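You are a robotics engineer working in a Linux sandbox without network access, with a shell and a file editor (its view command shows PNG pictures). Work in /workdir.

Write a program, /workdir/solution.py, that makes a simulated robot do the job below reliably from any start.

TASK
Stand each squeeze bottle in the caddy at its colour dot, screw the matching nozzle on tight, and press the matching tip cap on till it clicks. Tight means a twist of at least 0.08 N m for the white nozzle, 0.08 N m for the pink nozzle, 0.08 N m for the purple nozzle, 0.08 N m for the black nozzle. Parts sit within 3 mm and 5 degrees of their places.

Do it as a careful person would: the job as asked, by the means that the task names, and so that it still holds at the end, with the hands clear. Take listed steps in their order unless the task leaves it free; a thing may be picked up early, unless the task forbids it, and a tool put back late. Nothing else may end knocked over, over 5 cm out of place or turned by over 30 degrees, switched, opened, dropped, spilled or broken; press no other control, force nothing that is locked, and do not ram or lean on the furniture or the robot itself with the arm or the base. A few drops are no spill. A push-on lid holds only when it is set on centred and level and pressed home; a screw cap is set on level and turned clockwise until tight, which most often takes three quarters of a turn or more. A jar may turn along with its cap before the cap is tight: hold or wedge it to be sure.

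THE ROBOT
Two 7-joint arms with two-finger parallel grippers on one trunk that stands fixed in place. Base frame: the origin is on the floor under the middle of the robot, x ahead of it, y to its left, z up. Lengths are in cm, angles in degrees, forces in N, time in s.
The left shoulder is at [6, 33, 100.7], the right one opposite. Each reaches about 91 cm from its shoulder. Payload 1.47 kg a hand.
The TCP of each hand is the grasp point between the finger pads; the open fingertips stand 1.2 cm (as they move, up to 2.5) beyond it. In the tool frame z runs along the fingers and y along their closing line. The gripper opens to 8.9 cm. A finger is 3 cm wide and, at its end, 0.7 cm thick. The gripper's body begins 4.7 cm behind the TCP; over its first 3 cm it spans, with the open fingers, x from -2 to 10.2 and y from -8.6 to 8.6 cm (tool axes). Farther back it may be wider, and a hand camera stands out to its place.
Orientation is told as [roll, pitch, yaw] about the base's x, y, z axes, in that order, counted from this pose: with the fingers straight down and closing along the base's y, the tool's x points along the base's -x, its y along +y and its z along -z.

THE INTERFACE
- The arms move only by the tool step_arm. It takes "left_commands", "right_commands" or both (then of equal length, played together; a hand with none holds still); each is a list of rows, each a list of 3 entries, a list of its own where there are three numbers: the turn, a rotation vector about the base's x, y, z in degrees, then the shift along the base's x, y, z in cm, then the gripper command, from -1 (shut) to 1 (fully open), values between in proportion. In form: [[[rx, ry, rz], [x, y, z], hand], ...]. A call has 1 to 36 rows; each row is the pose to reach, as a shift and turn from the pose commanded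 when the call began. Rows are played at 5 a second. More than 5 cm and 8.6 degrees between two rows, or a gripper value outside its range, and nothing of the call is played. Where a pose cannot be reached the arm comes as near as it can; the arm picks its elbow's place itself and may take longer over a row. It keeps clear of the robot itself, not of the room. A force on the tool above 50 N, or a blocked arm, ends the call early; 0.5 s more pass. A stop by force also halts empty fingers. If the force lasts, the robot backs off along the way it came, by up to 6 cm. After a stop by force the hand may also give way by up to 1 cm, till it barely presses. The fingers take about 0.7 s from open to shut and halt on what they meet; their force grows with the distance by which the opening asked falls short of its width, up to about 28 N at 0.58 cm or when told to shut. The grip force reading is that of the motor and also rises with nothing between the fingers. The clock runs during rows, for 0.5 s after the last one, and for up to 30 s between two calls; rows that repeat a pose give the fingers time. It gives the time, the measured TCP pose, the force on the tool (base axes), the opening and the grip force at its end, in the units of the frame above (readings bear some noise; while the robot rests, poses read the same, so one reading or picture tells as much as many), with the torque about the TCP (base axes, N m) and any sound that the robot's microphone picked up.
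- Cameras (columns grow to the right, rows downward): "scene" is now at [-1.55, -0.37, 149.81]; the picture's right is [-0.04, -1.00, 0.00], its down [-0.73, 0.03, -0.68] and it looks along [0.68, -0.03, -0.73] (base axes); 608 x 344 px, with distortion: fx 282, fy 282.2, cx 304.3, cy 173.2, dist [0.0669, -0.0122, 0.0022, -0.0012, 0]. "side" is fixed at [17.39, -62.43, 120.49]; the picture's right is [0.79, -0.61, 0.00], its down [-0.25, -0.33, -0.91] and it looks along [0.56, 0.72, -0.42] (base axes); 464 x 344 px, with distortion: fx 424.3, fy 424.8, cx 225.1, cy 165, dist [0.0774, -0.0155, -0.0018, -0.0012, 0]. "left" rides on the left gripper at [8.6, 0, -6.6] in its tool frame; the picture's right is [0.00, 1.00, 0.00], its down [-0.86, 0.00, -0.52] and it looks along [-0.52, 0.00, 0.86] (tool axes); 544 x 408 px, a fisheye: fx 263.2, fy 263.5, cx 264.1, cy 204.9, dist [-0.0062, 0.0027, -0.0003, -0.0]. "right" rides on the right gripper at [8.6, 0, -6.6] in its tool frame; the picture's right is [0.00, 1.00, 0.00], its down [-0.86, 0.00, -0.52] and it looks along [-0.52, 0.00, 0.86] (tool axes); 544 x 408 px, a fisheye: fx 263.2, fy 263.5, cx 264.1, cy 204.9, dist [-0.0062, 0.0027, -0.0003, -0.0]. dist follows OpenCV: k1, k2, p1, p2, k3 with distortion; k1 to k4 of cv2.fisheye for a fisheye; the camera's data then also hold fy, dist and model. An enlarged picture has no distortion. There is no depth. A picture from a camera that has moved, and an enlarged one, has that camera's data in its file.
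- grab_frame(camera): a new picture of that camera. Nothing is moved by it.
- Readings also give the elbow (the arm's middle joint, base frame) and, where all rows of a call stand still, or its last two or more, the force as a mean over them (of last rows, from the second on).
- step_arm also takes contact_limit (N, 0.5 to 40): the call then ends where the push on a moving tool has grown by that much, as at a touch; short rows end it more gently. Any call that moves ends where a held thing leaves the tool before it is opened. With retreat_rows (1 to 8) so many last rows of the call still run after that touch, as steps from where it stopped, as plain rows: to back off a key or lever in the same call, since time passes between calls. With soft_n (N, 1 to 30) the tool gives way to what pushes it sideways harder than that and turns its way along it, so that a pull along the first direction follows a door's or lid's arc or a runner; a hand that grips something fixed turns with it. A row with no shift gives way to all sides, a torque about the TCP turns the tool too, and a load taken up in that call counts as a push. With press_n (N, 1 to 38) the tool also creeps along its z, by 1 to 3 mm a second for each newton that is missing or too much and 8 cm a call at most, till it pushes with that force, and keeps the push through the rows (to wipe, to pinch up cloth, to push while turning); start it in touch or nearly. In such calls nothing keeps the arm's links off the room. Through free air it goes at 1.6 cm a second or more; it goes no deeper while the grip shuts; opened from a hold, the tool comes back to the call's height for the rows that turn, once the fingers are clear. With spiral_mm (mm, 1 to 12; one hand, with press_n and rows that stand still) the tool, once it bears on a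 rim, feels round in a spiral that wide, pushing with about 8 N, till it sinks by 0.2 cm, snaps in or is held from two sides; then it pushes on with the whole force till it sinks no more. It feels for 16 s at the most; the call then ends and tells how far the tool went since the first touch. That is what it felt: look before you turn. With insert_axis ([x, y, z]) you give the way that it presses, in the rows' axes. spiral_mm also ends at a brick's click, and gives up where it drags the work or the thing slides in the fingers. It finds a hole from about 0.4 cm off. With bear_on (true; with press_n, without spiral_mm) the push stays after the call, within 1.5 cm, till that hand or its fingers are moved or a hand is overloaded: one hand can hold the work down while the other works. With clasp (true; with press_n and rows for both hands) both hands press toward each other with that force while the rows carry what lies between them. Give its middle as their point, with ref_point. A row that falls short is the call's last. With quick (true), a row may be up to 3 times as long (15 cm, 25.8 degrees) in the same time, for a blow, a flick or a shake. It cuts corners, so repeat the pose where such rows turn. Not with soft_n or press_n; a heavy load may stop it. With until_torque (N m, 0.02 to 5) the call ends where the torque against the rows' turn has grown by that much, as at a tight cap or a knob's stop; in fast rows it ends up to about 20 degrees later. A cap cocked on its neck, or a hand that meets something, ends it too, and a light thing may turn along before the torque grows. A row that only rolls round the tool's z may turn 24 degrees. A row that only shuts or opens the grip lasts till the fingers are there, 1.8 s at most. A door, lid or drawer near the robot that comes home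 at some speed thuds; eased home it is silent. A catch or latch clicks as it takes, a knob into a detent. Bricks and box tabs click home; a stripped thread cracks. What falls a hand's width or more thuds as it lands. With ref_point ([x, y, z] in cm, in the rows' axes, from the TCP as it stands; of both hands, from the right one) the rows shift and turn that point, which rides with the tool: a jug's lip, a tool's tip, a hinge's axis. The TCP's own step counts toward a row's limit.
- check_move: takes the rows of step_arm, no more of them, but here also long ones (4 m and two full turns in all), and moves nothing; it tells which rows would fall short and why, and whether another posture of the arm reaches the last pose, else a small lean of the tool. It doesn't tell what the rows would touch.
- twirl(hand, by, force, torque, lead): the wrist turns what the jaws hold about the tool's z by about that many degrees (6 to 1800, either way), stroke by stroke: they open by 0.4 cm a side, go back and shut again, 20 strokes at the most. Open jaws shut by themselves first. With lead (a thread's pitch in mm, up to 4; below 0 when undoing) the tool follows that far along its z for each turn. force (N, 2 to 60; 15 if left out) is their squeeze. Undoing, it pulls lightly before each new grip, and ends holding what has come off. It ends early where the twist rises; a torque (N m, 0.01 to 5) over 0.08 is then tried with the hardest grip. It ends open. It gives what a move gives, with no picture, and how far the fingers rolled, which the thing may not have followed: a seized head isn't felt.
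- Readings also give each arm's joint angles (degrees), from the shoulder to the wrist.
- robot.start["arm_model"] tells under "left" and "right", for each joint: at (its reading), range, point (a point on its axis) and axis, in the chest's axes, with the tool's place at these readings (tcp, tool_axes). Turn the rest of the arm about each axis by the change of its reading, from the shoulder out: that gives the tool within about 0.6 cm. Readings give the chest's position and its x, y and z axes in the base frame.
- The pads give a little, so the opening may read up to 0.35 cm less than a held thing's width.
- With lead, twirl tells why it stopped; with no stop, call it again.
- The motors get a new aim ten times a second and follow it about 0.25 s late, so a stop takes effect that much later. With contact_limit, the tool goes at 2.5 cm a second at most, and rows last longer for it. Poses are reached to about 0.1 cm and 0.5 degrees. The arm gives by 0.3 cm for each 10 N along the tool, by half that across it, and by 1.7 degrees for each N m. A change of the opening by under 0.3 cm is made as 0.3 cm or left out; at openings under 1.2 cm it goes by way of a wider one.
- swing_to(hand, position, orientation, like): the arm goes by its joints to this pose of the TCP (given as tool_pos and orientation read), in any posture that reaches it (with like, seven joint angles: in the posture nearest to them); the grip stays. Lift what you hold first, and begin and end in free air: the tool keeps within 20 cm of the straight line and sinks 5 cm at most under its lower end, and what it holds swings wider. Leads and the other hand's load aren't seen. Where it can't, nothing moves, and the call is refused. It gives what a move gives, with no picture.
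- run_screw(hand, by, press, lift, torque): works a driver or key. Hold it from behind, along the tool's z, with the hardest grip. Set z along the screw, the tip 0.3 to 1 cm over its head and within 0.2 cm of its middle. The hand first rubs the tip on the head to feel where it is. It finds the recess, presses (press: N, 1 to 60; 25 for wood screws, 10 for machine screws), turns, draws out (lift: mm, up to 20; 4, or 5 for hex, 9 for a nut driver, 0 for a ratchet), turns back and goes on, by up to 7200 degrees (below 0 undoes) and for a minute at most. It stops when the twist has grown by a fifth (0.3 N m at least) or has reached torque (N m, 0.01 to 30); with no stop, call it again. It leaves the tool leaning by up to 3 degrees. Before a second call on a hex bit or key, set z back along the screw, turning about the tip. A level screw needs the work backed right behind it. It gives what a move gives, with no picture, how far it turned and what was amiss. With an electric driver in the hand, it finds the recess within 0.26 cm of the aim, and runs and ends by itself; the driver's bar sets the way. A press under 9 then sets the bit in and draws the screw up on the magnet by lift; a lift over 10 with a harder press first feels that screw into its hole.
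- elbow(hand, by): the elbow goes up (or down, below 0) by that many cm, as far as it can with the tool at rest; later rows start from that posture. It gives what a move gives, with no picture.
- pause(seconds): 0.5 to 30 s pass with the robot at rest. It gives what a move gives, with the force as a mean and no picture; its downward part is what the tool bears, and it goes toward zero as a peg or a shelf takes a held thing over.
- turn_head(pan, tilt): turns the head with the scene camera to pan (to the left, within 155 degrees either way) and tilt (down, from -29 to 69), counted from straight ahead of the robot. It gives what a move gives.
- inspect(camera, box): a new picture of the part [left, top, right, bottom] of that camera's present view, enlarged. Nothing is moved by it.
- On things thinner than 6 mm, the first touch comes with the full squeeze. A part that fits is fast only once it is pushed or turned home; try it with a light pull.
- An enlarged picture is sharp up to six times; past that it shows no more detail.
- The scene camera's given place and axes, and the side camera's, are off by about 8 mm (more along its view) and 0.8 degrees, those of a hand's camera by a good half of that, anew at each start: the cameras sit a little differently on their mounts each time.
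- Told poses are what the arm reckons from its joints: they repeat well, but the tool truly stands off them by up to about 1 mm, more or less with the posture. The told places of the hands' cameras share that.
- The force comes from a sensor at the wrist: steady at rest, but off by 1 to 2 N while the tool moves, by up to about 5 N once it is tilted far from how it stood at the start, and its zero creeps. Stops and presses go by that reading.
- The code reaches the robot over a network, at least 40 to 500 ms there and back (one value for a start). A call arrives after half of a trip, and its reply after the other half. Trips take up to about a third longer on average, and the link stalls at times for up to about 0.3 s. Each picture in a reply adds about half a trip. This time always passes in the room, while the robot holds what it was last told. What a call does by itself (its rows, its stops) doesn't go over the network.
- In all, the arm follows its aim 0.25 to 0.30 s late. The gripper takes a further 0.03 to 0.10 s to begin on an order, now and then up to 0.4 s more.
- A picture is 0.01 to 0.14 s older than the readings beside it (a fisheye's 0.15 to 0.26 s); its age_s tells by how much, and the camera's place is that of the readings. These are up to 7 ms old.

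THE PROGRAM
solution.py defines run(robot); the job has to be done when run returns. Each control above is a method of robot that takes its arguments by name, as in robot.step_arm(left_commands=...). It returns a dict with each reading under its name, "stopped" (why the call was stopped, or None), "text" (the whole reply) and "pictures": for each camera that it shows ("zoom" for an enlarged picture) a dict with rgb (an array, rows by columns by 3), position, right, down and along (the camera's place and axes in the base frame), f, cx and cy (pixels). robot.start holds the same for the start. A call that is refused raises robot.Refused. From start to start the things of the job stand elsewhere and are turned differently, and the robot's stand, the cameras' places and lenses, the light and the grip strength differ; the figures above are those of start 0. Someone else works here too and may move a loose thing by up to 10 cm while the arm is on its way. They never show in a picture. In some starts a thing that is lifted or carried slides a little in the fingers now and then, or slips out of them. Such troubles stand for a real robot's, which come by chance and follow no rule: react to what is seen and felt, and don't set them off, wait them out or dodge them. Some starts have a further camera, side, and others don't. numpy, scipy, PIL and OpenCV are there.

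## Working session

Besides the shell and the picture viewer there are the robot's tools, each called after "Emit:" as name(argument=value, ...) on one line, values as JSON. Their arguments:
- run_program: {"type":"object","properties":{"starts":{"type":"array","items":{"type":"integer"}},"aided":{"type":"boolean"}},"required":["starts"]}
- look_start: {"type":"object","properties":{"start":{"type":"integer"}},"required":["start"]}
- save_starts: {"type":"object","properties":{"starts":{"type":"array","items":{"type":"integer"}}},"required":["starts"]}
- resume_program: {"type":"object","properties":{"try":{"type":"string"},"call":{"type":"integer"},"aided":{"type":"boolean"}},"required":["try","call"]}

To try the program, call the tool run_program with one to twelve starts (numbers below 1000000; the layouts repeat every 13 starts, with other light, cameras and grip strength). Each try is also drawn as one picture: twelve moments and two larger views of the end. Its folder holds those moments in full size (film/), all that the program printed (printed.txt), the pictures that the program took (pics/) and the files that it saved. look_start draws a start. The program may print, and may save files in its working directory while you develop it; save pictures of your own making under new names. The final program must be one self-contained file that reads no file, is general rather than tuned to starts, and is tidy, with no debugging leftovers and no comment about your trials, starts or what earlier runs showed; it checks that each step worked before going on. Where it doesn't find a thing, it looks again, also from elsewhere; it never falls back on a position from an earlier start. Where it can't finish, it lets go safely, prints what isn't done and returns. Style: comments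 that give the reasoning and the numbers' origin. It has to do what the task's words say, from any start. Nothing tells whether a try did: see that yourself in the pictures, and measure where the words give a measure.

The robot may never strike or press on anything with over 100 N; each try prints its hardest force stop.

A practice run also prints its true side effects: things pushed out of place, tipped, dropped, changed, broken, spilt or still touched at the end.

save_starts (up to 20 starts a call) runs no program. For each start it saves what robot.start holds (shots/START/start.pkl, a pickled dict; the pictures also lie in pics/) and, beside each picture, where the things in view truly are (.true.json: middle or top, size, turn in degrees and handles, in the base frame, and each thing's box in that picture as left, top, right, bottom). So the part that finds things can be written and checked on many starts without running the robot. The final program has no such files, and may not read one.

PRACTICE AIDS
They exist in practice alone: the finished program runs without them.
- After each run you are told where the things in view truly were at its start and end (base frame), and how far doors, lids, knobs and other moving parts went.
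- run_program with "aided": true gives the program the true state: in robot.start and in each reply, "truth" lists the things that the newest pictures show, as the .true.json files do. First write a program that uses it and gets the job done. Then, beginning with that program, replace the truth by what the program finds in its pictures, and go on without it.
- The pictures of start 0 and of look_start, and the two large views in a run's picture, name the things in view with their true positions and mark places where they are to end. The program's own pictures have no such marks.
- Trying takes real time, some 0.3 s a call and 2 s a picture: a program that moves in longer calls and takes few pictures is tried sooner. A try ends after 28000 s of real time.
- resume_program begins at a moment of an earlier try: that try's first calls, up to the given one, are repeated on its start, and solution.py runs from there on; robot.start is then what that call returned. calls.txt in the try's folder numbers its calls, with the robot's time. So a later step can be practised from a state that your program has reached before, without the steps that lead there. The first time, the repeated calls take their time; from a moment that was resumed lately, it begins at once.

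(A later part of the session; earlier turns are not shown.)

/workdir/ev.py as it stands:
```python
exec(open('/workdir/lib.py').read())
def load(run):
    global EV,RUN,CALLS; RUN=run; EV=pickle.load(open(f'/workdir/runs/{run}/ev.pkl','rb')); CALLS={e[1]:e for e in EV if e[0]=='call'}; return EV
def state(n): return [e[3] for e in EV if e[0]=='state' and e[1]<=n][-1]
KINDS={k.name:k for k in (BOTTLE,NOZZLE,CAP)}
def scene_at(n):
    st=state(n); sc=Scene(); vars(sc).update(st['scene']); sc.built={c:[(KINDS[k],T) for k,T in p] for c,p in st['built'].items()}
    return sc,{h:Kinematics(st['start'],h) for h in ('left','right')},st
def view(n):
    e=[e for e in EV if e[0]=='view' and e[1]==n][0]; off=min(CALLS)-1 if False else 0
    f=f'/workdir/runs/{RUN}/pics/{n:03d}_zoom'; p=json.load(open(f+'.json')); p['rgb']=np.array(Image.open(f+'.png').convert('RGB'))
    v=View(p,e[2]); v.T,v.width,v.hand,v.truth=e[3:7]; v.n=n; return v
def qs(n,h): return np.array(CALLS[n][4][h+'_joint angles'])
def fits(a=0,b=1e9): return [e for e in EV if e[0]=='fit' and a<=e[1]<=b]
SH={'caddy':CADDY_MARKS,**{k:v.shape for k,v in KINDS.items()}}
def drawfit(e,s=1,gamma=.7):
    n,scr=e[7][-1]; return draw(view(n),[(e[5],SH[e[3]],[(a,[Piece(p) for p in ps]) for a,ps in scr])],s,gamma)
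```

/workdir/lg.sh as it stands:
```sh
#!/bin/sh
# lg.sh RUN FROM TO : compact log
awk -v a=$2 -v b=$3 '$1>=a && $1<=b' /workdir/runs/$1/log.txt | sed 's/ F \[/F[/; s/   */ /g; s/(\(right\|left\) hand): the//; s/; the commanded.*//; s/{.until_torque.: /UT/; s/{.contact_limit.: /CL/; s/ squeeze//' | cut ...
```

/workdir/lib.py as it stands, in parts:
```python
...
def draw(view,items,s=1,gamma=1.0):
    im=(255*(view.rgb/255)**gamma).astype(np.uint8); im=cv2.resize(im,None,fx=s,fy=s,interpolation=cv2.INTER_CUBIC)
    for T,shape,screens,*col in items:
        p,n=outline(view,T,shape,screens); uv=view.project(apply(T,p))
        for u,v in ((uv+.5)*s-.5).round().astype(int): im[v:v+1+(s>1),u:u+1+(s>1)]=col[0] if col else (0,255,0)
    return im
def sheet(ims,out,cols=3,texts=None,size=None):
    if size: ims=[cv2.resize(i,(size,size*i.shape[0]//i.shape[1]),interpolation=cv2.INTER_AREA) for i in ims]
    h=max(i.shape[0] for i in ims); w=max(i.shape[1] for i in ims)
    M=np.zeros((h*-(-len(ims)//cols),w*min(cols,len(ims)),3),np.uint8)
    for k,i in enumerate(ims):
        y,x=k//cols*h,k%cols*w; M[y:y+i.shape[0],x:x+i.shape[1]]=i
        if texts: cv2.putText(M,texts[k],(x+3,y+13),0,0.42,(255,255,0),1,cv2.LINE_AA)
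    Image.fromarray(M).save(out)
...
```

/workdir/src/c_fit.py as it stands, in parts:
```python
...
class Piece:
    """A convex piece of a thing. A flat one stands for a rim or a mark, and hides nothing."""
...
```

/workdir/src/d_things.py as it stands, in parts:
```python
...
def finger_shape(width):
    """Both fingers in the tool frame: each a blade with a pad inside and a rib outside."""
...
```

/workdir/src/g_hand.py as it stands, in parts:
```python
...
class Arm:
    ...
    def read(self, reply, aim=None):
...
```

Emit:
run_program(starts=[100,101,102,103,104,105,106,107,108,109,110,111], aided=true)

```text
start 100: the program ran to its end; ended at 905 s after 563 calls; force stops 0; side effects: none; picture: runs/017_start100/film.png
truly, at the start (base frame, cm): bottle caddy middle [78.6, 5.9, 75.6], turned -97.0 degrees; white squeeze bottle middle [62.4, -15.0, 77.8], turned -105.0 degrees; pink squeeze bottle middle [73.4, 28.6, 77.8], turned 3.0 degrees; purple squeeze bottle middle [67.5, -7.5, 77.8], turned 11.0 degrees; black squeeze bottle middle [69.5, 12.9, 77.8], turned -176.0 degrees; white nozzle middle [67.8, -0.6, 75.3], turned -68.0 degrees; white tip cap middle [54.4, 10.7, 74.8], turned 153.0 degrees; pink nozzle middle [62.5, -0.3, 75.3], turned 74.0 degrees; pink tip cap middle [58.6, 27.7, 74.7], turned 40.0 degrees; purple nozzle middle [60.0, 16.2, 75.3], turned 146.0 degrees; purple tip cap middle [60.3, -7.6, 74.7], turned 121.0 degrees; black nozzle middle [61.0, 8.0, 75.3], turned -147.0 degrees; black tip cap middle [54.2, 7.3, 74.7], turned 167.0 degrees; green dosing cup middle [54.2, -19.8, 76.0], turned 180.0 degrees; green dosing cup middle [54.2, -26.4, 76.0], turned 180.0 degrees; green dosing cup middle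 [54.2, -33.0, 76.0], turned 180.0 degrees
truly, at the end (base frame, cm): bottle caddy middle [78.6, 5.9, 75.6], turned -97.0 degrees; white squeeze bottle middle [62.4, -15.0, 77.8], turned -105.0 degrees; pink squeeze bottle middle [79.7, 8.8, 78.6], turned -99.0 degrees; purple squeeze bottle middle [79.0, 2.8, 78.6], turned -9.0 degrees; black squeeze bottle middle [78.3, -3.1, 78.6], turned 173.0 degrees; white nozzle middle [67.8, -0.6, 75.3], turned -68.0 degrees; white tip cap middle [54.4, 10.7, 74.8], turned 153.0 degrees; pink nozzle middle [79.7, 8.8, 83.0], turned -8.0 degrees; pink tip cap middle [79.7, 8.8, 84.5], turned 167.0 degrees; purple nozzle middle [79.0, 2.8, 83.0], turned -9.0 degrees; purple tip cap middle [79.0, 2.8, 84.5], turned -143.0 degrees; black nozzle middle [65.5, 10.8, 75.0], turned 15.0 degrees; black tip cap middle [54.2, 7.3, 74.7], turned 167.0 degrees; label card middle [62.0, 53.0, 91.1], turned -90.0 degrees; green dosing cup middle [54.2, -46.2, 76.0], turned 180.0 degrees; green dosing cup middle [54.2, -39.6, 76.0], turned 180.0 degrees
truly, parts that move: top sink unit drawer slides from 0 (shut) to 475 (open) mm: 0 at the start, 0 to 0 on the way, 0 at the end
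black bottle: in place
purple bottle: in place
pink bottle: in place
trouble: no white bottle is within reach
trouble: no white bottle is within reach
trouble: no white bottle is within reach
trouble: no white bottle is within reach
trouble: the white bottle is not where it was
trouble: the white bottle is not where it was
pink nozzle: in place
pink nozzle: turned by 910 degrees, to a twist of 0.19 N m
trouble: the nozzle is no longer between the fingers
purple nozzle: in place
purple nozzle: turned by 909 degrees, to a twist of 0.21 N m
trouble: no black nozzle is in sight
trouble: no black nozzle is in sight
trouble: no black nozzle is in sight
trouble: no black nozzle is in sight
trouble: no black nozzle is in sight
trouble: the left arm finds no clear way
purple tip cap: in place
pink tip cap: moved to where it can be taken
trouble: the tip cap is no longer between the fingers
pink tip cap: in place
white: NOT DONE: bottle stood in the caddy, nozzle screwed tight, tip cap pressed on
pink: done
purple: done
black: NOT DONE: nozzle screwed tight, tip cap pressed on
563 calls, 606s real, cpu 67s

start 101: the program ran to its end; ended at 1445 s after 774 calls; force stops 0; side effects: none; picture: runs/017_start101/film.png
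truly, at the start (base frame, cm): bottle caddy middle [76.8, 11.8, 75.6], turned -88.0 degrees; white squeeze bottle middle [55.0, -13.9, 77.8], turned 1.0 degrees; pink squeeze bottle middle [68.2, 26.0, 77.8], turned -50.0 degrees; purple squeeze bottle middle [70.2, -4.8, 77.8], turned 91.0 degrees; black squeeze bottle middle [55.9, 22.4, 77.8], turned -7.0 degrees; white nozzle middle [61.9, 5.4, 75.3], turned 67.0 degrees; white tip cap middle [57.0, 3.7, 74.7], turned 23.0 degrees; pink nozzle middle [62.7, -7.4, 75.3], turned -38.0 degrees; pink tip cap middle [53.4, 14.0, 74.7], turned 112.0 degrees; purple nozzle middle [62.7, 13.7, 75.3], turned 45.0 degrees; purple tip cap middle [65.5, -13.6, 74.7], turned -131.0 degrees; black nozzle middle [68.7, 13.8, 75.3], turned 179.0 degrees; black tip cap middle [50.9, 0.7, 74.7], turned 128.0 degrees; green dosing cup middle [54.2, -19.8, 76.0], turned -180.0 degrees; green dosing cup middle [54.2, -26.4, 76.0], turned -180.0 degrees; green dosing cup middle [54.2, -33.0, 76.0], turned -180.0 degrees
truly, at the end (base frame, cm): bottle caddy middle [81.2, 16.5, 75.6], turned -89.0 degrees; white squeeze bottle middle [81.7, 25.5, 78.6], turned 89.0 degrees; pink squeeze bottle middle [81.9, 19.5, 78.6], turned -91.0 degrees; purple squeeze bottle middle [82.0, 13.5, 78.6], turned 1.0 degrees; black squeeze bottle middle [82.1, 7.5, 78.6], turned -90.0 degrees; white nozzle middle [81.7, 25.5, 83.0], turned 14.0 degrees; white tip cap middle [81.7, 25.5, 84.5], turned -147.0 degrees; pink nozzle middle [81.9, 19.5, 83.0], turned -1.0 degrees; pink tip cap middle [81.9, 19.5, 84.5], turned -150.0 degrees; purple nozzle middle [82.0, 13.5, 83.0], turned 0.0 degrees; purple tip cap middle [82.0, 13.5, 84.5],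 turned -163.0 degrees; black nozzle middle [82.1, 7.5, 83.0], turned 30.0 degrees; black tip cap middle [82.1, 7.5, 84.5], turned -164.0 degrees; label card middle [62.0, 53.0, 91.1], turned -90.0 degrees; green dosing cup middle [54.2, -46.2, 76.0], turned -180.0 degrees; green dosing cup middle [54.2, -39.6, 76.0], turned -180.0 degrees
trouble: the purple pocket is not seen in its place
purple bottle: in place
pink bottle: in place
black bottle: in place
trouble: no white bottle is within reach
white bottle: in place
purple nozzle: in place
purple nozzle: turned by 911 degrees, to a twist of 0.36 N m
white nozzle: in place
white nozzle: turned by 906 degrees, to a twist of 0.25 N m
pink nozzle: in place
pink nozzle: turned by 909 degrees, to a twist of 0.34 N m
black nozzle: in place
black nozzle: turned by 911 degrees, to a twist of 0.29 N m
white tip cap: in place
pink tip cap: in place
black tip cap: in place
purple tip cap: in place
white: done
pink: done
purple: done
black: done
774 calls, 908s real, cpu 69s

start 102: the program ran to its end; ended at 1274 s after 775 calls; force stops 0; side effects: none; picture: runs/017_start102/film.png
truly, at the start (base frame, cm): bottle caddy middle [76.9, 4.3, 75.6], turned -99.0 degrees; white squeeze bottle middle [59.9, -5.1, 77.8], turned -175.0 degrees; pink squeeze bottle middle [75.1, 24.2, 77.8], turned 101.0 degrees; purple squeeze bottle middle [73.0, -14.1, 77.8], turned -156.0 degrees; black squeeze bottle middle [67.9, 26.5, 77.8], turned 160.0 degrees; white nozzle middle [65.5, 3.0, 75.3], turned -69.0 degrees; white tip cap middle [53.9, -0.2, 74.7], turned 105.0 degrees; pink nozzle middle [67.1, -9.1, 75.3], turned -87.0 degrees; pink tip cap middle [57.5, 18.2, 74.8], turned -177.0 degrees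; purple nozzle middle [55.3, 10.6, 75.7], turned 150.0 degrees; purple tip cap middle [61.1, 5.5, 74.7], turned -119.0 degrees; black nozzle middle [61.9, 14.7, 75.3], turned 117.0 degrees; black tip cap middle [59.8, 1.0, 74.7], turned -138.0 degrees; green dosing cup middle [54.2, -19.8, 76.0], turned 180.0 degrees; green dosing cup middle [54.2, -26.4, 76.0], turned 180.0 degrees; green dosing cup middle [54.2, -33.0, 76.0], turned 180.0 degrees
truly, at the end (base frame, cm): bottle caddy middle [76.9, 4.3, 75.6], turned -99.0 degrees; white squeeze bottle middle [79.1, 13.1, 78.6], turned 168.0 degrees; pink squeeze bottle middle [78.1, 7.1, 78.6], turned 79.0 degrees; purple squeeze bottle middle [77.2, 1.2, 78.6], turned 170.0 degrees; black squeeze bottle middle [76.2, -4.7, 78.6], turned 81.0 degrees; white nozzle middle [79.1, 13.1, 83.0], turned -28.0 degrees; white tip cap middle [79.1, 13.1, 84.5], turned -175.0 degrees; pink nozzle middle [78.1, 7.1, 83.0], turned 3.0 degrees; pink tip cap middle [78.1, 7.1, 84.5], turned 158.0 degrees; purple nozzle middle [77.2, 1.2, 83.0], turned -40.0 degrees; purple tip cap middle [77.2, 1.2, 84.5], turned 170.0 degrees; black nozzle middle [76.2, -4.7, 83.0], turned -25.0 degrees; black tip cap middle [76.2, -4.7, 84.5], turned 171.0 degrees; label card middle [62.0, 53.0, 91.1], turned -90.0 degrees; green dosing cup middle [54.2, -46.2, 76.0], turned 180.0 degrees; green dosing cup middle [54.2, -39.6, 76.0], turned 180.0 degrees
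purple bottle: in place
trouble: the bottle is no longer between the fingers
white bottle: in place
pink bottle: in place
black bottle: in place
purple nozzle: in place
purple nozzle: turned by 911 degrees, to a twist of 0.47 N m
trouble: the left arm finds no clear way
white nozzle: in place
white nozzle: turned by 906 degrees, to a twist of 0.25 N m
pink nozzle: in place
pink nozzle: turned by 909 degrees, to a twist of 0.30 N m
black nozzle: in place
black nozzle: turned by 906 degrees, to a twist of 0.46 N m
pink tip cap: in place
white tip cap: in place
purple tip cap: in place
black tip cap: in place
white: done
pink: done
purple: done
black: done
775 calls, 906s real, cpu 81s

start 103: the program ran to its end; ended at 1747 s after 1069 calls; force stops 0; side effects: none; picture: runs/017_start103/film.png
truly, at the start (base frame, cm): bottle caddy middle [78.0, 5.9, 75.6], turned -96.0 degrees; white squeeze bottle middle [74.2, -10.7, 77.8], turned 171.0 degrees; pink squeeze bottle middle [65.2, 24.2, 77.8], turned 3.0 degrees; purple squeeze bottle middle [66.6, -17.1, 77.8], turned -112.0 degrees; black squeeze bottle middle [57.6, 11.3, 77.8], turned 79.0 degrees; white nozzle middle [65.6, -5.3, 75.3], turned -102.0 degrees; white tip cap middle [58.8, -7.4, 74.7], turned 52.0 degrees; pink nozzle middle [58.1, -2.0, 75.3], turned -73.0 degrees; pink tip cap middle [51.9, 10.4, 74.7], turned 53.0 degrees; purple nozzle middle [67.5, 12.4, 75.7], turned -144.0 degrees; purple tip cap middle [54.4, -10.2, 74.7], turned 63.0 degrees; black nozzle middle [64.0, 4.3, 75.3], turned 10.0 degrees; black tip cap middle [50.8, 6.8, 74.7], turned 57.0 degrees; green dosing cup middle [54.2, -24.8, 76.0], turned 180.0 degrees; green dosing cup middle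 [54.2, -31.4, 76.0], turned 180.0 degrees; green dosing cup middle [54.2, -38.0, 76.0], turned 180.0 degrees
truly, at the end (base frame, cm): bottle caddy middle [78.0, 5.9, 75.6], turned -96.0 degrees; white squeeze bottle middle [79.7, 14.8, 78.6], turned 172.0 degrees; pink squeeze bottle middle [79.0, 8.8, 78.6], turned -98.0 degrees; purple squeeze bottle middle [78.4, 2.8, 78.6], turned -97.0 degrees; black squeeze bottle middle [77.7, -3.2, 78.6], turned 83.0 degrees; white nozzle middle [79.7, 14.8, 83.0], turned 7.0 degrees; white tip cap middle [79.7, 14.8, 84.5], turned -156.0 degrees; pink nozzle middle [79.0, 8.8, 83.0], turned 7.0 degrees; pink tip cap middle [79.0, 8.8, 84.5], turned -156.0 degrees; purple nozzle middle [78.4, 2.8, 83.0], turned -14.0 degrees; purple tip cap middle [78.4, 2.8, 84.5], turned -170.0 degrees; black nozzle middle [77.7, -3.2, 83.0], turned -22.0 degrees; black tip cap middle [77.7, -3.2, 84.5], turned 173.0 degrees; label card middle [62.0, 48.0, 91.1], turned -90.0 degrees; green dosing cup middle [54.2, -51.2, 76.0], turned 180.0 degrees; green dosing cup middle [54.2, -44.6, 76.0], turned 180.0 degrees
truly, parts that move: top sink unit drawer slides from 0 (shut) to 475 (open) mm: 0 at the start, 0 to 0 on the way, 0 at the end
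purple bottle: in place
black bottle: in place
white bottle: in place
pink bottle: in place
trouble: the purple nozzle is not where it was
purple nozzle: in place
trouble: the nozzle does not come tight in 803 degrees
purple nozzle: turned by 101 degrees, to a twist of 0.31 N m
pink nozzle: in place
pink nozzle: turned by 905 degrees, to a twist of 0.18 N m
white nozzle: in place
white nozzle: turned by 908 degrees, to a twist of 0.22 N m
black nozzle: in place
black nozzle: turned by 908 degrees, to a twist of 0.26 N m
purple tip cap: in place
black tip cap: in place
white tip cap: in place
pink tip cap: in place
white: done
pink: done
purple: done
black: done
1069 calls, 1146s real, cpu 71s

start 104: the program ran to its end; ended at 1519 s after 1051 calls; force stops 0; side effects: none; picture: runs/017_start104/film.png
truly, at the start (base frame, cm): bottle caddy middle [80.0, 0.0, 75.6], turned -82.0 degrees; white squeeze bottle middle [70.5, -9.7, 77.8], turned -172.0 degrees; pink squeeze bottle middle [70.6, -2.0, 77.8], turned -103.0 degrees; purple squeeze bottle middle [61.8, -23.6, 77.8], turned -7.0 degrees; black squeeze bottle middle [53.5, 14.8, 77.8], turned 90.0 degrees; white nozzle middle [71.0, -15.1, 75.7], turned 179.0 degrees; white tip cap middle [59.2, -6.5, 74.7], turned 108.0 degrees; pink nozzle middle [60.0, -11.7, 75.3], turned -81.0 degrees; pink tip cap middle [62.4, 1.7, 74.7], turned 167.0 degrees; purple nozzle middle [71.2, 17.2, 75.3], turned 170.0 degrees; purple tip cap middle [49.0, -23.2, 74.7], turned -96.0 degrees; black nozzle middle [62.6, 10.5, 75.3], turned 48.0 degrees; black tip cap middle [50.4, -8.1, 74.7], turned -90.0 degrees; green dosing cup middle [54.2, -29.8, 76.0], turned 180.0 degrees; label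 card middle [62.0, 43.0, 91.1], turned -90.0 degrees; green dosing cup middle [54.2, -36.4, 76.0], turned 180.0 degrees
truly, at the end (base frame, cm): bottle caddy middle [80.0, 0.1, 75.6], turned -82.0 degrees; white squeeze bottle middle [79.4, 9.1, 78.6], turned -174.0 degrees; pink squeeze bottle middle [80.3, 3.2, 78.6], turned -83.0 degrees; purple squeeze bottle middle [81.1, -2.8, 78.6], turned 7.0 degrees; black squeeze bottle middle [82.0, -8.7, 78.6], turned 97.0 degrees; white nozzle middle [79.4, 9.1, 83.0], turned 50.0 degrees; white tip cap middle [79.4, 9.1, 84.5], turned -171.0 degrees; pink nozzle middle [80.3, 3.2, 83.0], turned 21.0 degrees; pink tip cap middle [80.3, 3.2, 84.5], turned -172.0 degrees; purple nozzle middle [81.1, -2.8, 83.0], turned 7.0 degrees; purple tip cap middle [81.1, -2.8, 84.5], turned -170.0 degrees; black nozzle middle [82.0, -8.7, 83.0], turned 7.0 degrees; black tip cap middle [82.0, -8.7, 84.5], turned 174.0 degrees; label card middle [62.0, 43.0, 91.1], turned -90.0 degrees; green dosing cup middle [54.2, -49.6, 76.0], turned 180.0 degrees; green dosing cup middle [54.2, -43.0, 76.0], turned 180.0 degrees
truly, parts that move: top sink unit drawer slides from 0 (shut) to 475 (open) mm: 0 at the start, 0 to 0 on the way, 0 at the end
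pink bottle: in place
white bottle: in place
black bottle: in place
trouble: the purple bottle is not where it was
trouble: the purple bottle is not where it was
purple bottle: in place
white nozzle: in place
trouble: the nozzle does not come tight in 573 degrees
white nozzle: turned by 342 degrees, to a twist of 0.23 N m
pink nozzle: in place
pink nozzle: turned by 908 degrees, to a twist of 0.42 N m
black nozzle: in place
black nozzle: turned by 917 degrees, to a twist of 0.32 N m
purple nozzle: in place
purple nozzle: turned by 910 degrees, to a twist of 0.31 N m
white tip cap: in place
black tip cap: in place
purple tip cap: in place
pink tip cap: in place
white: done
pink: done
purple: done
black: done
1051 calls, 1039s real, cpu 63s

start 105: the program ran to its end; ended at 1803 s after 1021 calls; force stops 0; side effects: none; picture: runs/017_start105/film.png
truly, at the start (base frame, cm): bottle caddy middle [79.2, 10.0, 75.6], turned -87.0 degrees; white squeeze bottle middle [56.7, -8.4, 77.8], turned 100.0 degrees; pink squeeze bottle middle [68.8, 25.6, 77.8], turned 0.0 degrees; purple squeeze bottle middle [67.5, -7.9, 77.8], turned 105.0 degrees; black squeeze bottle middle [53.9, 25.8, 77.8], turned 36.0 degrees; white nozzle middle [69.8, 2.7, 75.3], turned -133.0 degrees; white tip cap middle [59.1, 28.5, 74.7], turned 97.0 degrees; pink nozzle middle [59.5, 2.1, 75.3], turned -177.0 degrees; pink tip cap middle [59.7, 7.8, 74.7], turned -106.0 degrees; purple nozzle middle [66.4, 18.1, 75.3], turned 153.0 degrees; purple tip cap middle [54.8, -2.1, 74.7], turned 36.0 degrees; black nozzle middle [70.6, 10.2, 75.3], turned -60.0 degrees; black tip cap middle [57.3, 12.2, 74.7], turned -98.0 degrees; green dosing cup middle [54.2, -14.8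, 76.0], turned 180.0 degrees; green dosing cup middle [54.2, -21.4, 76.0], turned 180.0 degrees; green dosing cup middle [54.2, -28.0, 76.0], turned 180.0 degrees
truly, at the end (base frame, cm): bottle caddy middle [79.2, 10.1, 75.6], turned -87.0 degrees; white squeeze bottle middle [79.5, 19.1, 78.6], turned 91.0 degrees; pink squeeze bottle middle [79.9, 13.1, 78.6], turned 2.0 degrees; purple squeeze bottle middle [80.2, 7.1, 78.6], turned 92.0 degrees; black squeeze bottle middle [80.5, 1.1, 78.6], turned 2.0 degrees; white nozzle middle [79.5, 19.1, 83.0], turned 17.0 degrees; white tip cap middle [79.5, 19.1, 84.5], turned -170.0 degrees; pink nozzle middle [79.9, 13.1, 83.0], turned 16.0 degrees; pink tip cap middle [79.9, 13.1, 84.5], turned -178.0 degrees; purple nozzle middle [80.2, 7.1, 83.0], turned -5.0 degrees; purple tip cap middle [80.2, 7.1, 84.5], turned -178.0 degrees; black nozzle middle [80.5, 1.1, 83.0], turned 2.0 degrees; black tip cap middle [80.5, 1.1, 84.5], turned 169.0 degrees; label card middle [62.0, 58.0, 91.1], turned -90.0 degrees; green dosing cup middle [54.2, -41.2, 76.0], turned 180.0 degrees; green dosing cup middle [54.2, -34.6, 76.0], turned 180.0 degrees
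truly, parts that move: top sink unit drawer slides from 0 (shut) to 475 (open) mm: 0 at the start, 0 to 0 on the way, 0 at the end
trouble: the black bottle does not go into its place
trouble: the right arm finds no clear way
purple bottle: in place
trouble: the black bottle does not go into its place
black bottle: in place
trouble: the white bottle does not go into its place
pink bottle: in place
trouble: no white bottle is within reach
white bottle: in place
black nozzle: in place
black nozzle: turned by 910 degrees, to a twist of 0.19 N m
pink nozzle: in place
pink nozzle: turned by 912 degrees, to a twist of 0.25 N m
purple nozzle: in place
purple nozzle: turned by 908 degrees, to a twist of 0.29 N m
white nozzle: in place
white nozzle: turned by 911 degrees, to a twist of 0.23 N m
pink tip cap: in place
black tip cap: in place
purple tip cap: in place
white tip cap: moved to where it can be taken
white tip cap: in place
white: done
pink: done
purple: done
black: done
1021 calls, 1140s real, cpu 77s

start 106: the program ran to its end; ended at 1577 s after 826 calls; force stops 0; side effects: none; picture: runs/017_start106/film.png
truly, at the start (base frame, cm): bottle caddy middle [78.8, 9.7, 75.6], turned -86.0 degrees; white squeeze bottle middle [55.6, -3.1, 77.8], turned -63.0 degrees; pink squeeze bottle middle [77.2, 32.7, 77.8], turned -156.0 degrees; purple squeeze bottle middle [67.5, -0.4, 77.8], turned 13.0 degrees; black squeeze bottle middle [70.7, 34.3, 77.8], turned -16.0 degrees; white nozzle middle [70.7, 16.3, 75.3], turned 86.0 degrees; white tip cap middle [63.0, 15.2, 74.7], turned -4.0 degrees; pink nozzle middle [63.1, 5.1, 75.3], turned -90.0 degrees; pink tip cap middle [56.0, 20.8, 74.7], turned -3.0 degrees; purple nozzle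 middle [65.9, 26.1, 75.3], turned -170.0 degrees; purple tip cap middle [51.9, 12.0, 74.7], turned 56.0 degrees; black nozzle middle [70.0, 8.3, 75.3], turned 16.0 degrees; black tip cap middle [52.9, 6.7, 74.7], turned -161.0 degrees; green dosing cup middle [54.2, -14.8, 76.0], turned 180.0 degrees; green dosing cup middle [54.2, -21.4, 76.0], turned 180.0 degrees; green dosing cup middle [54.2, -28.0, 76.0], turned 180.0 degrees
truly, at the end (base frame, cm): bottle caddy middle [78.8, 9.7, 75.6], turned -86.0 degrees; white squeeze bottle middle [79.0, 18.7, 78.6], turned 2.0 degrees; pink squeeze bottle middle [79.4, 12.7, 78.6], turned -179.0 degrees; purple squeeze bottle middle [79.8, 6.7, 78.6], turned 2.0 degrees; black squeeze bottle middle [80.2, 0.7, 78.6], turned -87.0 degrees; white nozzle middle [79.0, 18.7, 83.0], turned 3.0 degrees; white tip cap middle [79.0, 18.7, 84.5], turned -159.0 degrees; pink nozzle middle [79.4, 12.7, 83.0], turned 16.0 degrees; pink tip cap middle [79.4, 12.7, 84.5], turned 131.0 degrees; purple nozzle middle [79.8, 6.7, 83.0], turned 3.0 degrees; purple tip cap middle [79.8, 6.7, 84.5], turned -160.0 degrees; black nozzle middle [80.2, 0.7, 83.0], turned -12.0 degrees; black tip cap middle [80.2, 0.7, 84.5], turned -177.0 degrees; label card middle [62.0, 58.0, 91.1], turned -90.0 degrees; green dosing cup middle [54.2, -41.2, 76.0], turned 180.0 degrees; green dosing cup middle [54.2, -34.6, 76.0], turned 180.0 degrees
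truly, parts that move: top sink unit drawer slides from 0 (shut) to 475 (open) mm: 0 at the start, 0 to 0 on the way, 0 at the end
purple bottle: in place
black bottle: in place
pink bottle: in place
white bottle: in place
pink nozzle: in place
pink nozzle: turned by 916 degrees, to a twist of 0.21 N m
purple nozzle: in place
purple nozzle: turned by 923 degrees, to a twist of 0.21 N m
black nozzle: in place
black nozzle: turned by 910 degrees, to a twist of 0.24 N m
white nozzle: in place
white nozzle: turned by 921 degrees, to a twist of 0.30 N m
purple tip cap: in place
black tip cap: in place
trouble: the jaws shut to 0.00 cm, which is not a tip cap's width
white tip cap: in place
pink tip cap: in place
white: done
pink: done
purple: done
black: done
826 calls, 1022s real, cpu 63s

start 107: the program ran to its end; ended at 1186 s after 708 calls; force stops 0; side effects: none; picture: runs/017_start107/film.png
truly, at the start (base frame, cm): bottle caddy middle [80.6, 17.7, 75.6], turned -86.0 degrees; white squeeze bottle middle [61.8, 8.8, 77.8], turned -176.0 degrees; pink squeeze bottle middle [73.7, 37.6, 77.8], turned -4.0 degrees; purple squeeze bottle middle [68.4, -1.9, 77.8], turned 67.0 degrees; black squeeze bottle middle [71.1, 24.0, 77.8], turned -92.0 degrees; white nozzle middle [71.4, 18.1, 75.7], turned 174.0 degrees; white tip cap middle [60.0, 23.6, 74.7], turned 22.0 degrees; pink nozzle middle [64.7, 16.5, 75.3], turned 68.0 degrees; pink tip cap middle [57.2, 37.1, 74.7], turned -140.0 degrees; purple nozzle middle [60.3, 30.0, 75.3], turned 1.0 degrees; purple tip cap middle [65.7, 4.2, 74.7], turned -86.0 degrees; black nozzle middle [55.4, 22.2, 75.3], turned 88.0 degrees; black tip cap middle [58.3, 3.4, 74.8], turned 173.0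 degrees; green dosing cup middle [54.2, -9.8, 76.0], turned 180.0 degrees; green dosing cup middle [54.2, -16.4, 76.0], turned 180.0 degrees; green dosing cup middle [54.2, -23.0, 76.0], turned 180.0 degrees
truly, at the end (base frame, cm): bottle caddy middle [80.6, 17.7, 75.6], turned -86.0 degrees; white squeeze bottle middle [80.8, 26.7, 78.6], turned -178.0 degrees; pink squeeze bottle middle [81.2, 20.7, 78.6], turned -88.0 degrees; purple squeeze bottle middle [81.6, 14.7, 78.6], turned 93.0 degrees; black squeeze bottle middle [82.0, 8.7, 78.6], turned -88.0 degrees; white nozzle middle [80.8, 26.7, 83.0], turned -4.0 degrees; white tip cap middle [80.8, 26.7, 84.5], turned -145.0 degrees; pink nozzle middle [81.2, 20.7, 83.0], turned 3.0 degrees; pink tip cap middle [81.2, 20.7, 84.5], turned -159.0 degrees; purple nozzle middle [81.6, 14.7, 83.0], turned 2.0 degrees; purple tip cap middle [81.6, 14.7, 84.5], turned -162.0 degrees; black nozzle middle [82.0, 8.7, 83.0], turned -14.0 degrees; black tip cap middle [82.0, 8.7, 84.5], turned 176.0 degrees; label card middle [62.0, 63.0, 91.1], turned -90.0 degrees; green dosing cup middle [54.2, -36.2, 76.0], turned 180.0 degrees; green dosing cup middle [54.2, -29.6, 76.0], turned 180.0 degrees
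truly, parts that move: top sink unit drawer slides from 0 (shut) to 475 (open) mm: 0 at the start, 0 to 0 on the way, 0 at the end
white bottle: in place
purple bottle: in place
black bottle: in place
pink bottle: in place
white nozzle: in place
white nozzle: turned by 910 degrees, to a twist of 0.20 N m
pink nozzle: in place
pink nozzle: turned by 910 degrees, to a twist of 0.20 N m
purple nozzle: in place
purple nozzle: turned by 910 degrees, to a twist of 0.34 N m
black nozzle: in place
black nozzle: turned by 909 degrees, to a twist of 0.35 N m
black tip cap: in place
white tip cap: in place
purple tip cap: in place
pink tip cap: in place
white: done
pink: done
purple: done
black: done
708 calls, 815s real, cpu 72s

start 108: the program ran to its end; ended at 1449 s after 907 calls; force stops 0; side effects: none; picture: runs/017_start108/film.png
truly, at the start (base frame, cm): bottle caddy middle [81.8, 4.3, 75.6], turned -91.0 degrees; white squeeze bottle middle [58.5, -18.1, 77.8], turned 128.0 degrees; pink squeeze bottle middle [70.8, 12.9, 77.8], turned -99.0 degrees; purple squeeze bottle middle [71.4, -16.5, 77.8], turned -40.0 degrees; black squeeze bottle middle [71.6, 21.5, 77.8], turned -7.0 degrees; white nozzle middle [73.9, -5.7, 75.3], turned 175.0 degrees; white tip cap middle [70.1, -1.6, 74.8], turned -159.0 degrees; pink nozzle middle [64.3, -7.0, 75.3], turned 4.0 degrees; pink tip cap middle [60.1, 9.7, 74.7], turned -23.0 degrees; purple nozzle middle [65.8, 17.2, 75.3], turned -94.0 degrees; purple tip cap middle [66.0, -0.3, 74.7], turned -18.0 degrees; black nozzle middle [71.4, 3.6, 75.3], turned -115.0 degrees; black tip cap middle [60.5, -11.5, 74.7], turned -66.0 degrees; green dosing cup middle [59.2, -24.8, 76.0], turned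 180.0 degrees; green dosing cup middle [59.2, -31.4, 76.0], turned 180.0 degrees; label card middle [67.0, 48.0, 91.1], turned -90.0 degrees
truly, at the end (base frame, cm): bottle caddy middle [81.8, 4.3, 75.6], turned -92.0 degrees; white squeeze bottle middle [82.8, 13.2, 78.6], turned 177.0 degrees; pink squeeze bottle middle [82.6, 7.2, 78.6], turned -93.0 degrees; purple squeeze bottle middle [82.4, 1.2, 78.6], turned -3.0 degrees; black squeeze bottle middle [82.3, -4.8, 78.6], turned -93.0 degrees; white nozzle middle [82.8, 13.2, 83.0], turned -4.0 degrees; white tip cap middle [82.8, 13.2, 84.5], turned -175.0 degrees; pink nozzle middle [82.6, 7.2, 83.0], turned -3.0 degrees; pink tip cap middle [82.6, 7.2, 84.5], turned -167.0 degrees; purple nozzle middle [82.4, 1.2, 83.0], turned 13.0 degrees; purple tip cap middle [82.4, 1.2, 84.5], turned -165.0 degrees; black nozzle middle [82.3, -4.8, 83.0], turned 4.0 degrees; black tip cap middle [82.3, -4.8, 84.5], turned 179.0 degrees; label card middle [67.0, 48.0, 91.1], turned -90.0 degrees; green dosing cup middle [59.2, -51.2, 76.0], turned 180.0 degrees; green dosing cup middle [59.2, -44.6, 76.0], turned 180.0 degrees
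truly, parts that move: top sink unit drawer slides from 0 (shut) to 475 (open) mm: 0 at the start, 0 to 0 on the way, 0 at the end
purple bottle: in place
pink bottle: in place
white bottle: in place
black bottle: in place
pink nozzle: in place
pink nozzle: turned by 906 degrees, to a twist of 0.23 N m
purple nozzle: in place
purple nozzle: turned by 908 degrees, to a twist of 0.26 N m
black nozzle: in place
black nozzle: turned by 909 degrees, to a twist of 0.36 N m
white nozzle: in place
white nozzle: turned by 908 degrees, to a twist of 0.21 N m
white tip cap: in place
purple tip cap: in place
pink tip cap: in place
black tip cap: in place
white: done
pink: done
purple: done
black: done
907 calls, 1003s real, cpu 68s

start 109: the program ran to its end; ended at 1116 s after 645 calls; force stops 0; side effects: none; picture: runs/017_start109/film.png
truly, at the start (base frame, cm): bottle caddy middle [76.7, 5.0, 75.6], turned -86.0 degrees; white squeeze bottle middle [67.6, -4.3, 77.8], turned -92.0 degrees; pink squeeze bottle middle [76.5, 26.2, 77.8], turned 168.0 degrees; purple squeeze bottle middle [64.4, -14.1, 77.8], turned 17.0 degrees; black squeeze bottle middle [58.9, 25.4, 77.8], turned 154.0 degrees; white nozzle middle [59.8, 9.3, 75.7], turned 171.0 degrees; white tip cap middle [54.7, 5.9, 74.7], turned -25.0 degrees; pink nozzle middle [59.4, 3.4, 75.7], turned 170.0 degrees; pink tip cap middle [64.5, 22.8, 74.7], turned -149.0 degrees; purple nozzle middle [60.4, 15.8, 75.3], turned 83.0 degrees; purple tip cap middle [57.1, -3.7, 74.7], turned -52.0 degrees; black nozzle middle [67.9, 12.4, 75.3], turned 110.0 degrees; black tip cap middle [53.5, 2.1, 74.7], turned -1.0 degrees; green dosing cup middle [54.2, -19.8, 76.0], turned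 180.0 degrees; green dosing cup middle [54.2, -26.4, 76.0], turned 180.0 degrees; green dosing cup middle [54.2, -33.0, 76.0], turned 180.0 degrees
truly, at the end (base frame, cm): bottle caddy middle [76.7, 5.1, 75.6], turned -86.0 degrees; white squeeze bottle middle [70.7, 8.2, 75.8], turned 94.0 degrees; pink squeeze bottle middle [77.2, 8.1, 78.6], turned 93.0 degrees; purple squeeze bottle middle [77.7, 2.1, 78.6], turned 3.0 degrees; black squeeze bottle middle [78.1, -3.9, 78.6], turned 93.0 degrees; white nozzle middle [59.8, 9.3, 75.7], turned 171.0 degrees; white tip cap middle [54.7, 5.9, 74.7], turned -25.0 degrees; pink nozzle middle [77.2, 8.1, 83.0], turned -8.0 degrees; pink tip cap middle [77.2, 8.1, 84.5], turned -161.0 degrees; purple nozzle middle [77.7, 2.1, 83.0], turned -4.0 degrees; purple tip cap middle [77.7, 2.1, 84.5], turned -174.0 degrees; black nozzle middle [78.1, -3.9, 83.0], turned -5.0 degrees; black tip cap middle [78.1, -3.9, 84.5], turned -174.0 degrees; label card middle [62.0, 53.0, 91.1], turned -90.0 degrees; green dosing cup middle [54.2, -46.2, 76.0], turned 180.0 degrees; green dosing cup middle [54.2, -39.6, 76.0], turned 180.0 degrees
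truly, parts that move: top sink unit drawer slides from 0 (shut) to 475 (open) mm: 0 at the start, 0 to 0 on the way, 0 at the end
purple bottle: in place
trouble: the bottle is no longer between the fingers
trouble: the jaws shut to 4.19 cm, which is not a bottle's width
black bottle: in place
pink bottle: in place
trouble: no white bottle is within reach
trouble: no white bottle is within reach
trouble: no white bottle is within reach
trouble: no white bottle is within reach
trouble: no white bottle is within reach
black nozzle: in place
black nozzle: turned by 910 degrees, to a twist of 0.35 N m
purple nozzle: in place
purple nozzle: turned by 917 degrees, to a twist of 0.26 N m
trouble: no pink nozzle is in sight
trouble: no pink nozzle is in sight
pink nozzle: in place
pink nozzle: turned by 908 degrees, to a twist of 0.27 N m
black tip cap: in place
purple tip cap: in place
pink tip cap: in place
white: NOT DONE: bottle stood in the caddy, nozzle screwed tight, tip cap pressed on
pink: done
purple: done
black: done
645 calls, 740s real, cpu 58s

start 110: the program ran to its end; ended at 33 s after 26 calls; force stops 0; side effects: none; picture: runs/017_start110/film.png
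truly, at the start (base frame, cm): bottle caddy middle [77.3, -3.1, 75.6], turned -91.0 degrees; white squeeze bottle middle [66.7, -16.2, 77.8], turned -86.0 degrees; pink squeeze bottle middle [74.3, 14.9, 77.8], turned 104.0 degrees; purple squeeze bottle middle [76.3, -24.2, 77.8], turned -115.0 degrees; black squeeze bottle middle [62.6, 15.1, 77.8], turned 136.0 degrees; white nozzle middle [66.7, -8.7, 75.3], turned 156.0 degrees; white tip cap middle [57.4, -8.0, 74.7], turned -92.0 degrees; pink nozzle middle [62.0, -22.6, 75.3], turned -98.0 degrees; pink tip cap middle [60.2, 2.9, 74.7], turned -98.0 degrees; purple nozzle middle [61.5, 8.0, 75.3], turned -31.0 degrees; purple tip cap middle [51.2, -17.1, 74.7], turned -146.0 degrees; black nozzle middle [69.4, 2.5, 75.3], turned 50.0 degrees; black tip cap middle [54.0, 0.0, 74.7], turned -156.0 degrees; label card middle [62.0, 43.0, 91.1], turned -90.0 degrees; green dosing cup middle [54.2, -29.8, 76.0], turned 180.0 degrees; green dosing cup middle [54.2, -36.4, 76.0], turned 180.0 degrees
truly, at the end (base frame, cm): bottle caddy middle [77.3, -3.1, 75.6], turned -91.0 degrees; white squeeze bottle middle [66.7, -16.2, 77.8], turned -86.0 degrees; pink squeeze bottle middle [74.3, 14.9, 77.8], turned 104.0 degrees; purple squeeze bottle middle [76.3, -24.2, 77.8], turned -115.0 degrees; black squeeze bottle middle [62.6, 15.1, 77.8], turned 136.0 degrees; white nozzle middle [66.7, -8.7, 75.3], turned 156.0 degrees; white tip cap middle [57.4, -8.0, 74.7], turned -92.0 degrees; pink nozzle middle [62.0, -22.6, 75.3], turned -98.0 degrees; pink tip cap middle [60.2, 2.9, 74.7], turned -98.0 degrees; purple nozzle middle [61.5, 8.0, 75.3], turned -31.0 degrees; purple tip cap middle [51.2, -17.1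, 74.7], turned -146.0 degrees; black nozzle middle [69.4, 2.5, 75.3], turned 50.0 degrees; black tip cap middle [54.0, 0.0, 74.7], turned -156.0 degrees; label card middle [62.0, 43.0, 91.1], turned -90.0 degrees; green dosing cup middle [54.2, -49.6, 76.0], turned 180.0 degrees; green dosing cup middle [54.2, -43.0, 76.0], turned 180.0 degrees
giving up: the right camera does not show the fingers clearly
white: NOT DONE: bottle stood in the caddy, nozzle screwed tight, tip cap pressed on
pink: NOT DONE: bottle stood in the caddy, nozzle screwed tight, tip cap pressed on
purple: NOT DONE: bottle stood in the caddy, nozzle screwed tight, tip cap pressed on
black: NOT DONE: bottle stood in the caddy, nozzle screwed tight, tip cap pressed on
26 calls, 20s real, cpu 2s

start 111: the program ran to its end; ended at 1404 s after 768 calls; force stops 0; side effects: none; picture: runs/017_start111/film.png
truly, at the start (base frame, cm): bottle caddy middle [79.5, -3.2, 75.6], turned -97.0 degrees; white squeeze bottle middle [65.4, -15.5, 77.8], turned -82.0 degrees; pink squeeze bottle middle [67.3, 4.2, 77.8], turned 70.0 degrees; purple squeeze bottle middle [65.8, -23.5, 77.8], turned 158.0 degrees; black squeeze bottle middle [58.7, 16.9, 77.8], turned 153.0 degrees; white nozzle middle [69.5, -2.4, 75.3], turned -80.0 degrees; white tip cap middle [52.3, 2.6, 74.8], turned -171.0 degrees; pink nozzle middle [57.3, -17.7, 75.3], turned 98.0 degrees; pink tip cap middle [54.5, -2.1, 74.7], turned -163.0 degrees; purple nozzle middle [64.7, 11.2, 75.3], turned -96.0 degrees; purple tip cap middle [58.4, -1.1, 74.7], turned 136.0 degrees; black nozzle middle [61.6, -6.5, 75.3], turned 40.0 degrees; black tip cap middle [53.0, 6.6, 74.7], turned -98.0 degrees; label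 card middle [62.0, 43.0, 91.1], turned -90.0 degrees; green dosing cup middle [54.2, -29.8, 76.0], turned 180.0 degrees; green dosing cup middle [54.2, -36.4, 76.0], turned 180.0 degrees
truly, at the end (base frame, cm): bottle caddy middle [79.5, -3.2, 75.6], turned -97.0 degrees; white squeeze bottle middle [81.4, 5.6, 78.6], turned -97.0 degrees; pink squeeze bottle middle [80.7, -0.3, 78.6], turned 81.0 degrees; purple squeeze bottle middle [79.9, -6.2, 78.6], turned 170.0 degrees; black squeeze bottle middle [79.1, -12.2, 78.6], turned 81.0 degrees; white nozzle middle [81.4, 5.6, 83.0], turned 9.0 degrees; white tip cap middle [81.4, 5.6, 84.5], turned -178.0 degrees; pink nozzle middle [80.7, -0.3, 83.0], turned -7.0 degrees; pink tip cap middle [80.7, -0.3, 84.5], turned 157.0 degrees; purple nozzle middle [79.9, -6.2, 83.0], turned -10.0 degrees; purple tip cap middle [79.9, -6.2, 84.5], turned 172.0 degrees; black nozzle middle [79.1, -12.2, 83.0], turned 8.0 degrees; black tip cap middle [79.1, -12.2, 84.5], turned 147.0 degrees; label card middle [62.0, 43.0, 91.1], turned -90.0 degrees; green dosing cup middle [54.2, -49.6, 76.0], turned 180.0 degrees; green dosing cup middle [54.2, -43.0, 76.0], turned 180.0 degrees
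truly, parts that move: top sink unit drawer slides from 0 (shut) to 475 (open) mm: 0 at the start, 0 to 0 on the way, 0 at the end
pink bottle: in place
purple bottle: in place
black bottle: in place
white bottle: in place
white nozzle: in place
white nozzle: turned by 917 degrees, to a twist of 0.33 N m
purple nozzle: in place
purple nozzle: turned by 908 degrees, to a twist of 0.28 N m
trouble: the right arm finds no clear way
pink nozzle: in place
pink nozzle: turned by 912 degrees, to a twist of 0.29 N m
black nozzle: in place
black nozzle: turned by 909 degrees, to a twist of 0.19 N m
white tip cap: in place
black tip cap: in place
pink tip cap: in place
purple tip cap: in place
white: done
pink: done
purple: done
black: done
768 calls, 948s real, cpu 82s
```

```bash
cd /workdir; ./lg.sh 017_start110 0 30; for r in runs/017*; do echo $r $(grep 'fit calibrate' $r/log.txt | awk '{print $5,$7,$8}'); done
```

```text
 0 == park
 1 2s sw l 0 [ 40.18 25.61 103.53] w 8.9F[-0.2 0.1 -0.5] Mz 0.0 dq 0 
 2 3s sw l 0 [ 37.23 34.92 106.25] w 8.9F[-0.3 0.2 -0.2] Mz 0.0 dq 1 
 3 5s sw l 0 [ 34.76 42.42 108.36] w 8.9F[-0.2 -0.7 -0.2] Mz 0.02 dq 0 
 4 6s sw l 0 [ 33. 48.07 110.03] w 8.9F[ 0. 0.3 -0.5] Mz -0.02 dq 0 
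 5 8s st l 3 [ 33.01 48.04 110. ] w 8.9F[ 0.05 0.16 -0.46] Mz -0.01 
 6 9s sw r 0 [ 46.82 -14.47 106.55] w 8.9F[ 0. 0. -0.1] Mz 0.0 dq 1 
 7 11s sw r 0 [ 51.76 -9.25 106.02] w 8.9F[-0.5 -0.3 -0.1] Mz -0.04 dq 1 
 8 12s sw r 0 [ 54.27 -6.66 105.81] w 8.9F[0. 0.2 0. ] Mz -0.02 dq 2 
 9 14s sw r 0 [ 56.73 -3.95 105.58] w 8.9F[-0.2 0.5 0.2] Mz -0.05 dq 4 
 10 15s sw r 0 [ 57.97 -2.64 105.44] w 8.9F[0. 0.3 0.5] Mz -0.05 dq 6 
 11 17s sw r 0 [ 59.27 -1.35 105.32] w 8.9F[-0.2 0.6 0.3] Mz -0.08 dq 3 
 12 18s sw r 0 [ 60.47 0.04 105.18] w 8.9F[-0.1 0.6 0.3] Mz -0.08 dq 2 
 13 19s st r 3 [ 60.45 0.03 105.18] w 8.9F[-0.25 0.67 0.28] Mz -0.09 
 14 20s st r 1 [ 60.45 0.03 105.17] w 8.9F[-0.26 0.68 0.29] Mz -0.1 
 15 22s st r 3 [ 60.45 0.03 105.17] w 8.9F[-0.25 0.72 0.29] Mz -0.11 
 18 23s st r 1 [ 60.45 0.02 105.18] w 4.99F[-0.28 0.72 0.28] Mz -0.09 
 19 24s st r 3 [ 60.45 0.03 105.18] w 4.99F[-0.3 0.74 0.29] Mz -0.11 
 21 26s st r 1 [ 60.45 0.03 105.18] w 1.47F[-0.27 0.74 0.3 ] Mz -0.1 
 22 27s st r 3 [ 60.45 0.03 105.18] w 1.47F[-0.29 0.73 0.31] Mz -0.1 
 23 fit calibrate finger 0.33 moved 0.97 0.0 
 23 fit calibrate finger 0.35 moved 0.22 0.8 
 23 fit calibrate finger 0.35 moved 0.00 0.1 
 23 >>> giving up: the right camera does not show the fingers clearly
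 23 == let_go
 23 == park
 24 30s sw r 0 [ 48.91 -20.28 107.17] w 1.47F[0. 0.7 0.3] Mz -0.08 dq 2 
 25 31s sw r 0 [ 33. -48.04 110.01] w 1.47F[0.2 0.2 0.1] Mz 0.0 dq 1 
 26 33s st r 3 [ 33.01 -48.03 110. ] w 1.47F[-0.21 0.12 0.16] Mz -0.01 
 26 >>> white: NOT DONE: bottle stood in the caddy, nozzle screwed tight, tip cap pressed on
 26 >>> pink: NOT DONE: bottle stood in the caddy, nozzle screwed tight, tip cap pressed on
 26 >>> purple: NOT DONE: bottle stood in the caddy, nozzle screwed tight, tip cap pressed on
 26 >>> black: NOT DONE: bottle stood in the caddy, nozzle screwed tight, tip cap pressed on
 26 >>> 26 calls, 20s real, cpu 2s
runs/017_start100 0.79 0.48 0.0 0.84 0.00 0.6 0.84 0.00 0.0 0.60 0.88 0.0 0.84 0.01 0.6 0.85 0.00 0.0
runs/017_start101 0.70 0.57 0.0 0.84 0.01 0.4 0.84 0.00 0.0 0.71 0.28 0.0 0.84 0.01 0.4 0.84 0.00 0.0
runs/017_start102 0.63 0.42 0.0 0.85 0.02 1.0 0.85 0.00 0.1 0.69 0.62 0.0 0.84 0.02 0.5 0.84 0.00 0.0
runs/017_start103 0.67 0.60 0.0 0.85 0.02 0.8 0.85 0.00 0.0 0.77 0.71 0.0 0.84 0.01 0.4 0.84 0.00 0.0
runs/017_start104 0.80 0.59 0.0 0.84 0.01 0.9 0.85 0.00 0.1 0.76 0.43 0.0 0.87 0.01 0.7 0.87 0.00 0.0
runs/017_start105 0.79 0.53 0.0 0.83 0.01 1.0 0.82 0.00 0.1 0.56 0.76 0.0 0.84 0.05 1.2 0.84 0.00 0.1
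runs/017_start106 0.73 0.82 0.0 0.86 0.01 0.7 0.86 0.00 0.0 0.80 0.56 0.0 0.88 0.01 0.9 0.88 0.00 0.1
runs/017_start107 0.83 0.60 0.0 0.83 0.01 0.4 0.84 0.00 0.0 0.80 0.45 0.0 0.85 0.01 0.6 0.85 0.00 0.0
runs/017_start108 0.70 0.66 0.0 0.82 0.00 0.4 0.82 0.00 0.0 0.74 0.38 0.0 0.86 0.01 0.5 0.86 0.00 0.0
runs/017_start109 0.71 0.34 0.0 0.78 0.01 0.6 0.78 0.00 0.0 0.65 0.71 0.0 0.76 0.01 0.4 0.76 0.00 0.0
runs/017_start110 0.33 0.97 0.0 0.35 0.22 0.8 0.35 0.00 0.1
runs/017_start111 0.81 0.81 0.0 0.83 0.01 0.8 0.83 0.00 0.1 0.79 0.32 0.0 0.85 0.01 0.5 0.85 0.00 0.0
```

```bash
cd /workdir && cat > /tmp/a.py <<'E'
exec(open('/workdir/ev.py').read())
load('017_start110'); e=fits()[-1]; ims=[]
ws=[8.88,8.88,5.0,1.5]
for (n,scr),w in zip(e[7],ws):
    v=view(n); ims.append(draw(v,[(e[5],finger_shape(v.width),[(a,[Piece(p) for p in ps]) for a,ps in scr])],1,.6))
sheet(ims,'v/m.png',4,size=400)
E
OMP_NUM_THREADS=1 python /tmp/a.py
```

```text
Traceback (most recent call last):
  File "/tmp/a.py", line 5, in <module>
    v=view(n); ims.append(draw(v,[(e[5],finger_shape(v.width),[(a,[Piece(p) for p in ps]) for a,ps in scr])],1,.6))
  File "<string>", line 11, in view
FileNotFoundError: [Errno 2] No such file or directory: '/workdir/runs/017_start110/pics/016_zoom.json'
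```

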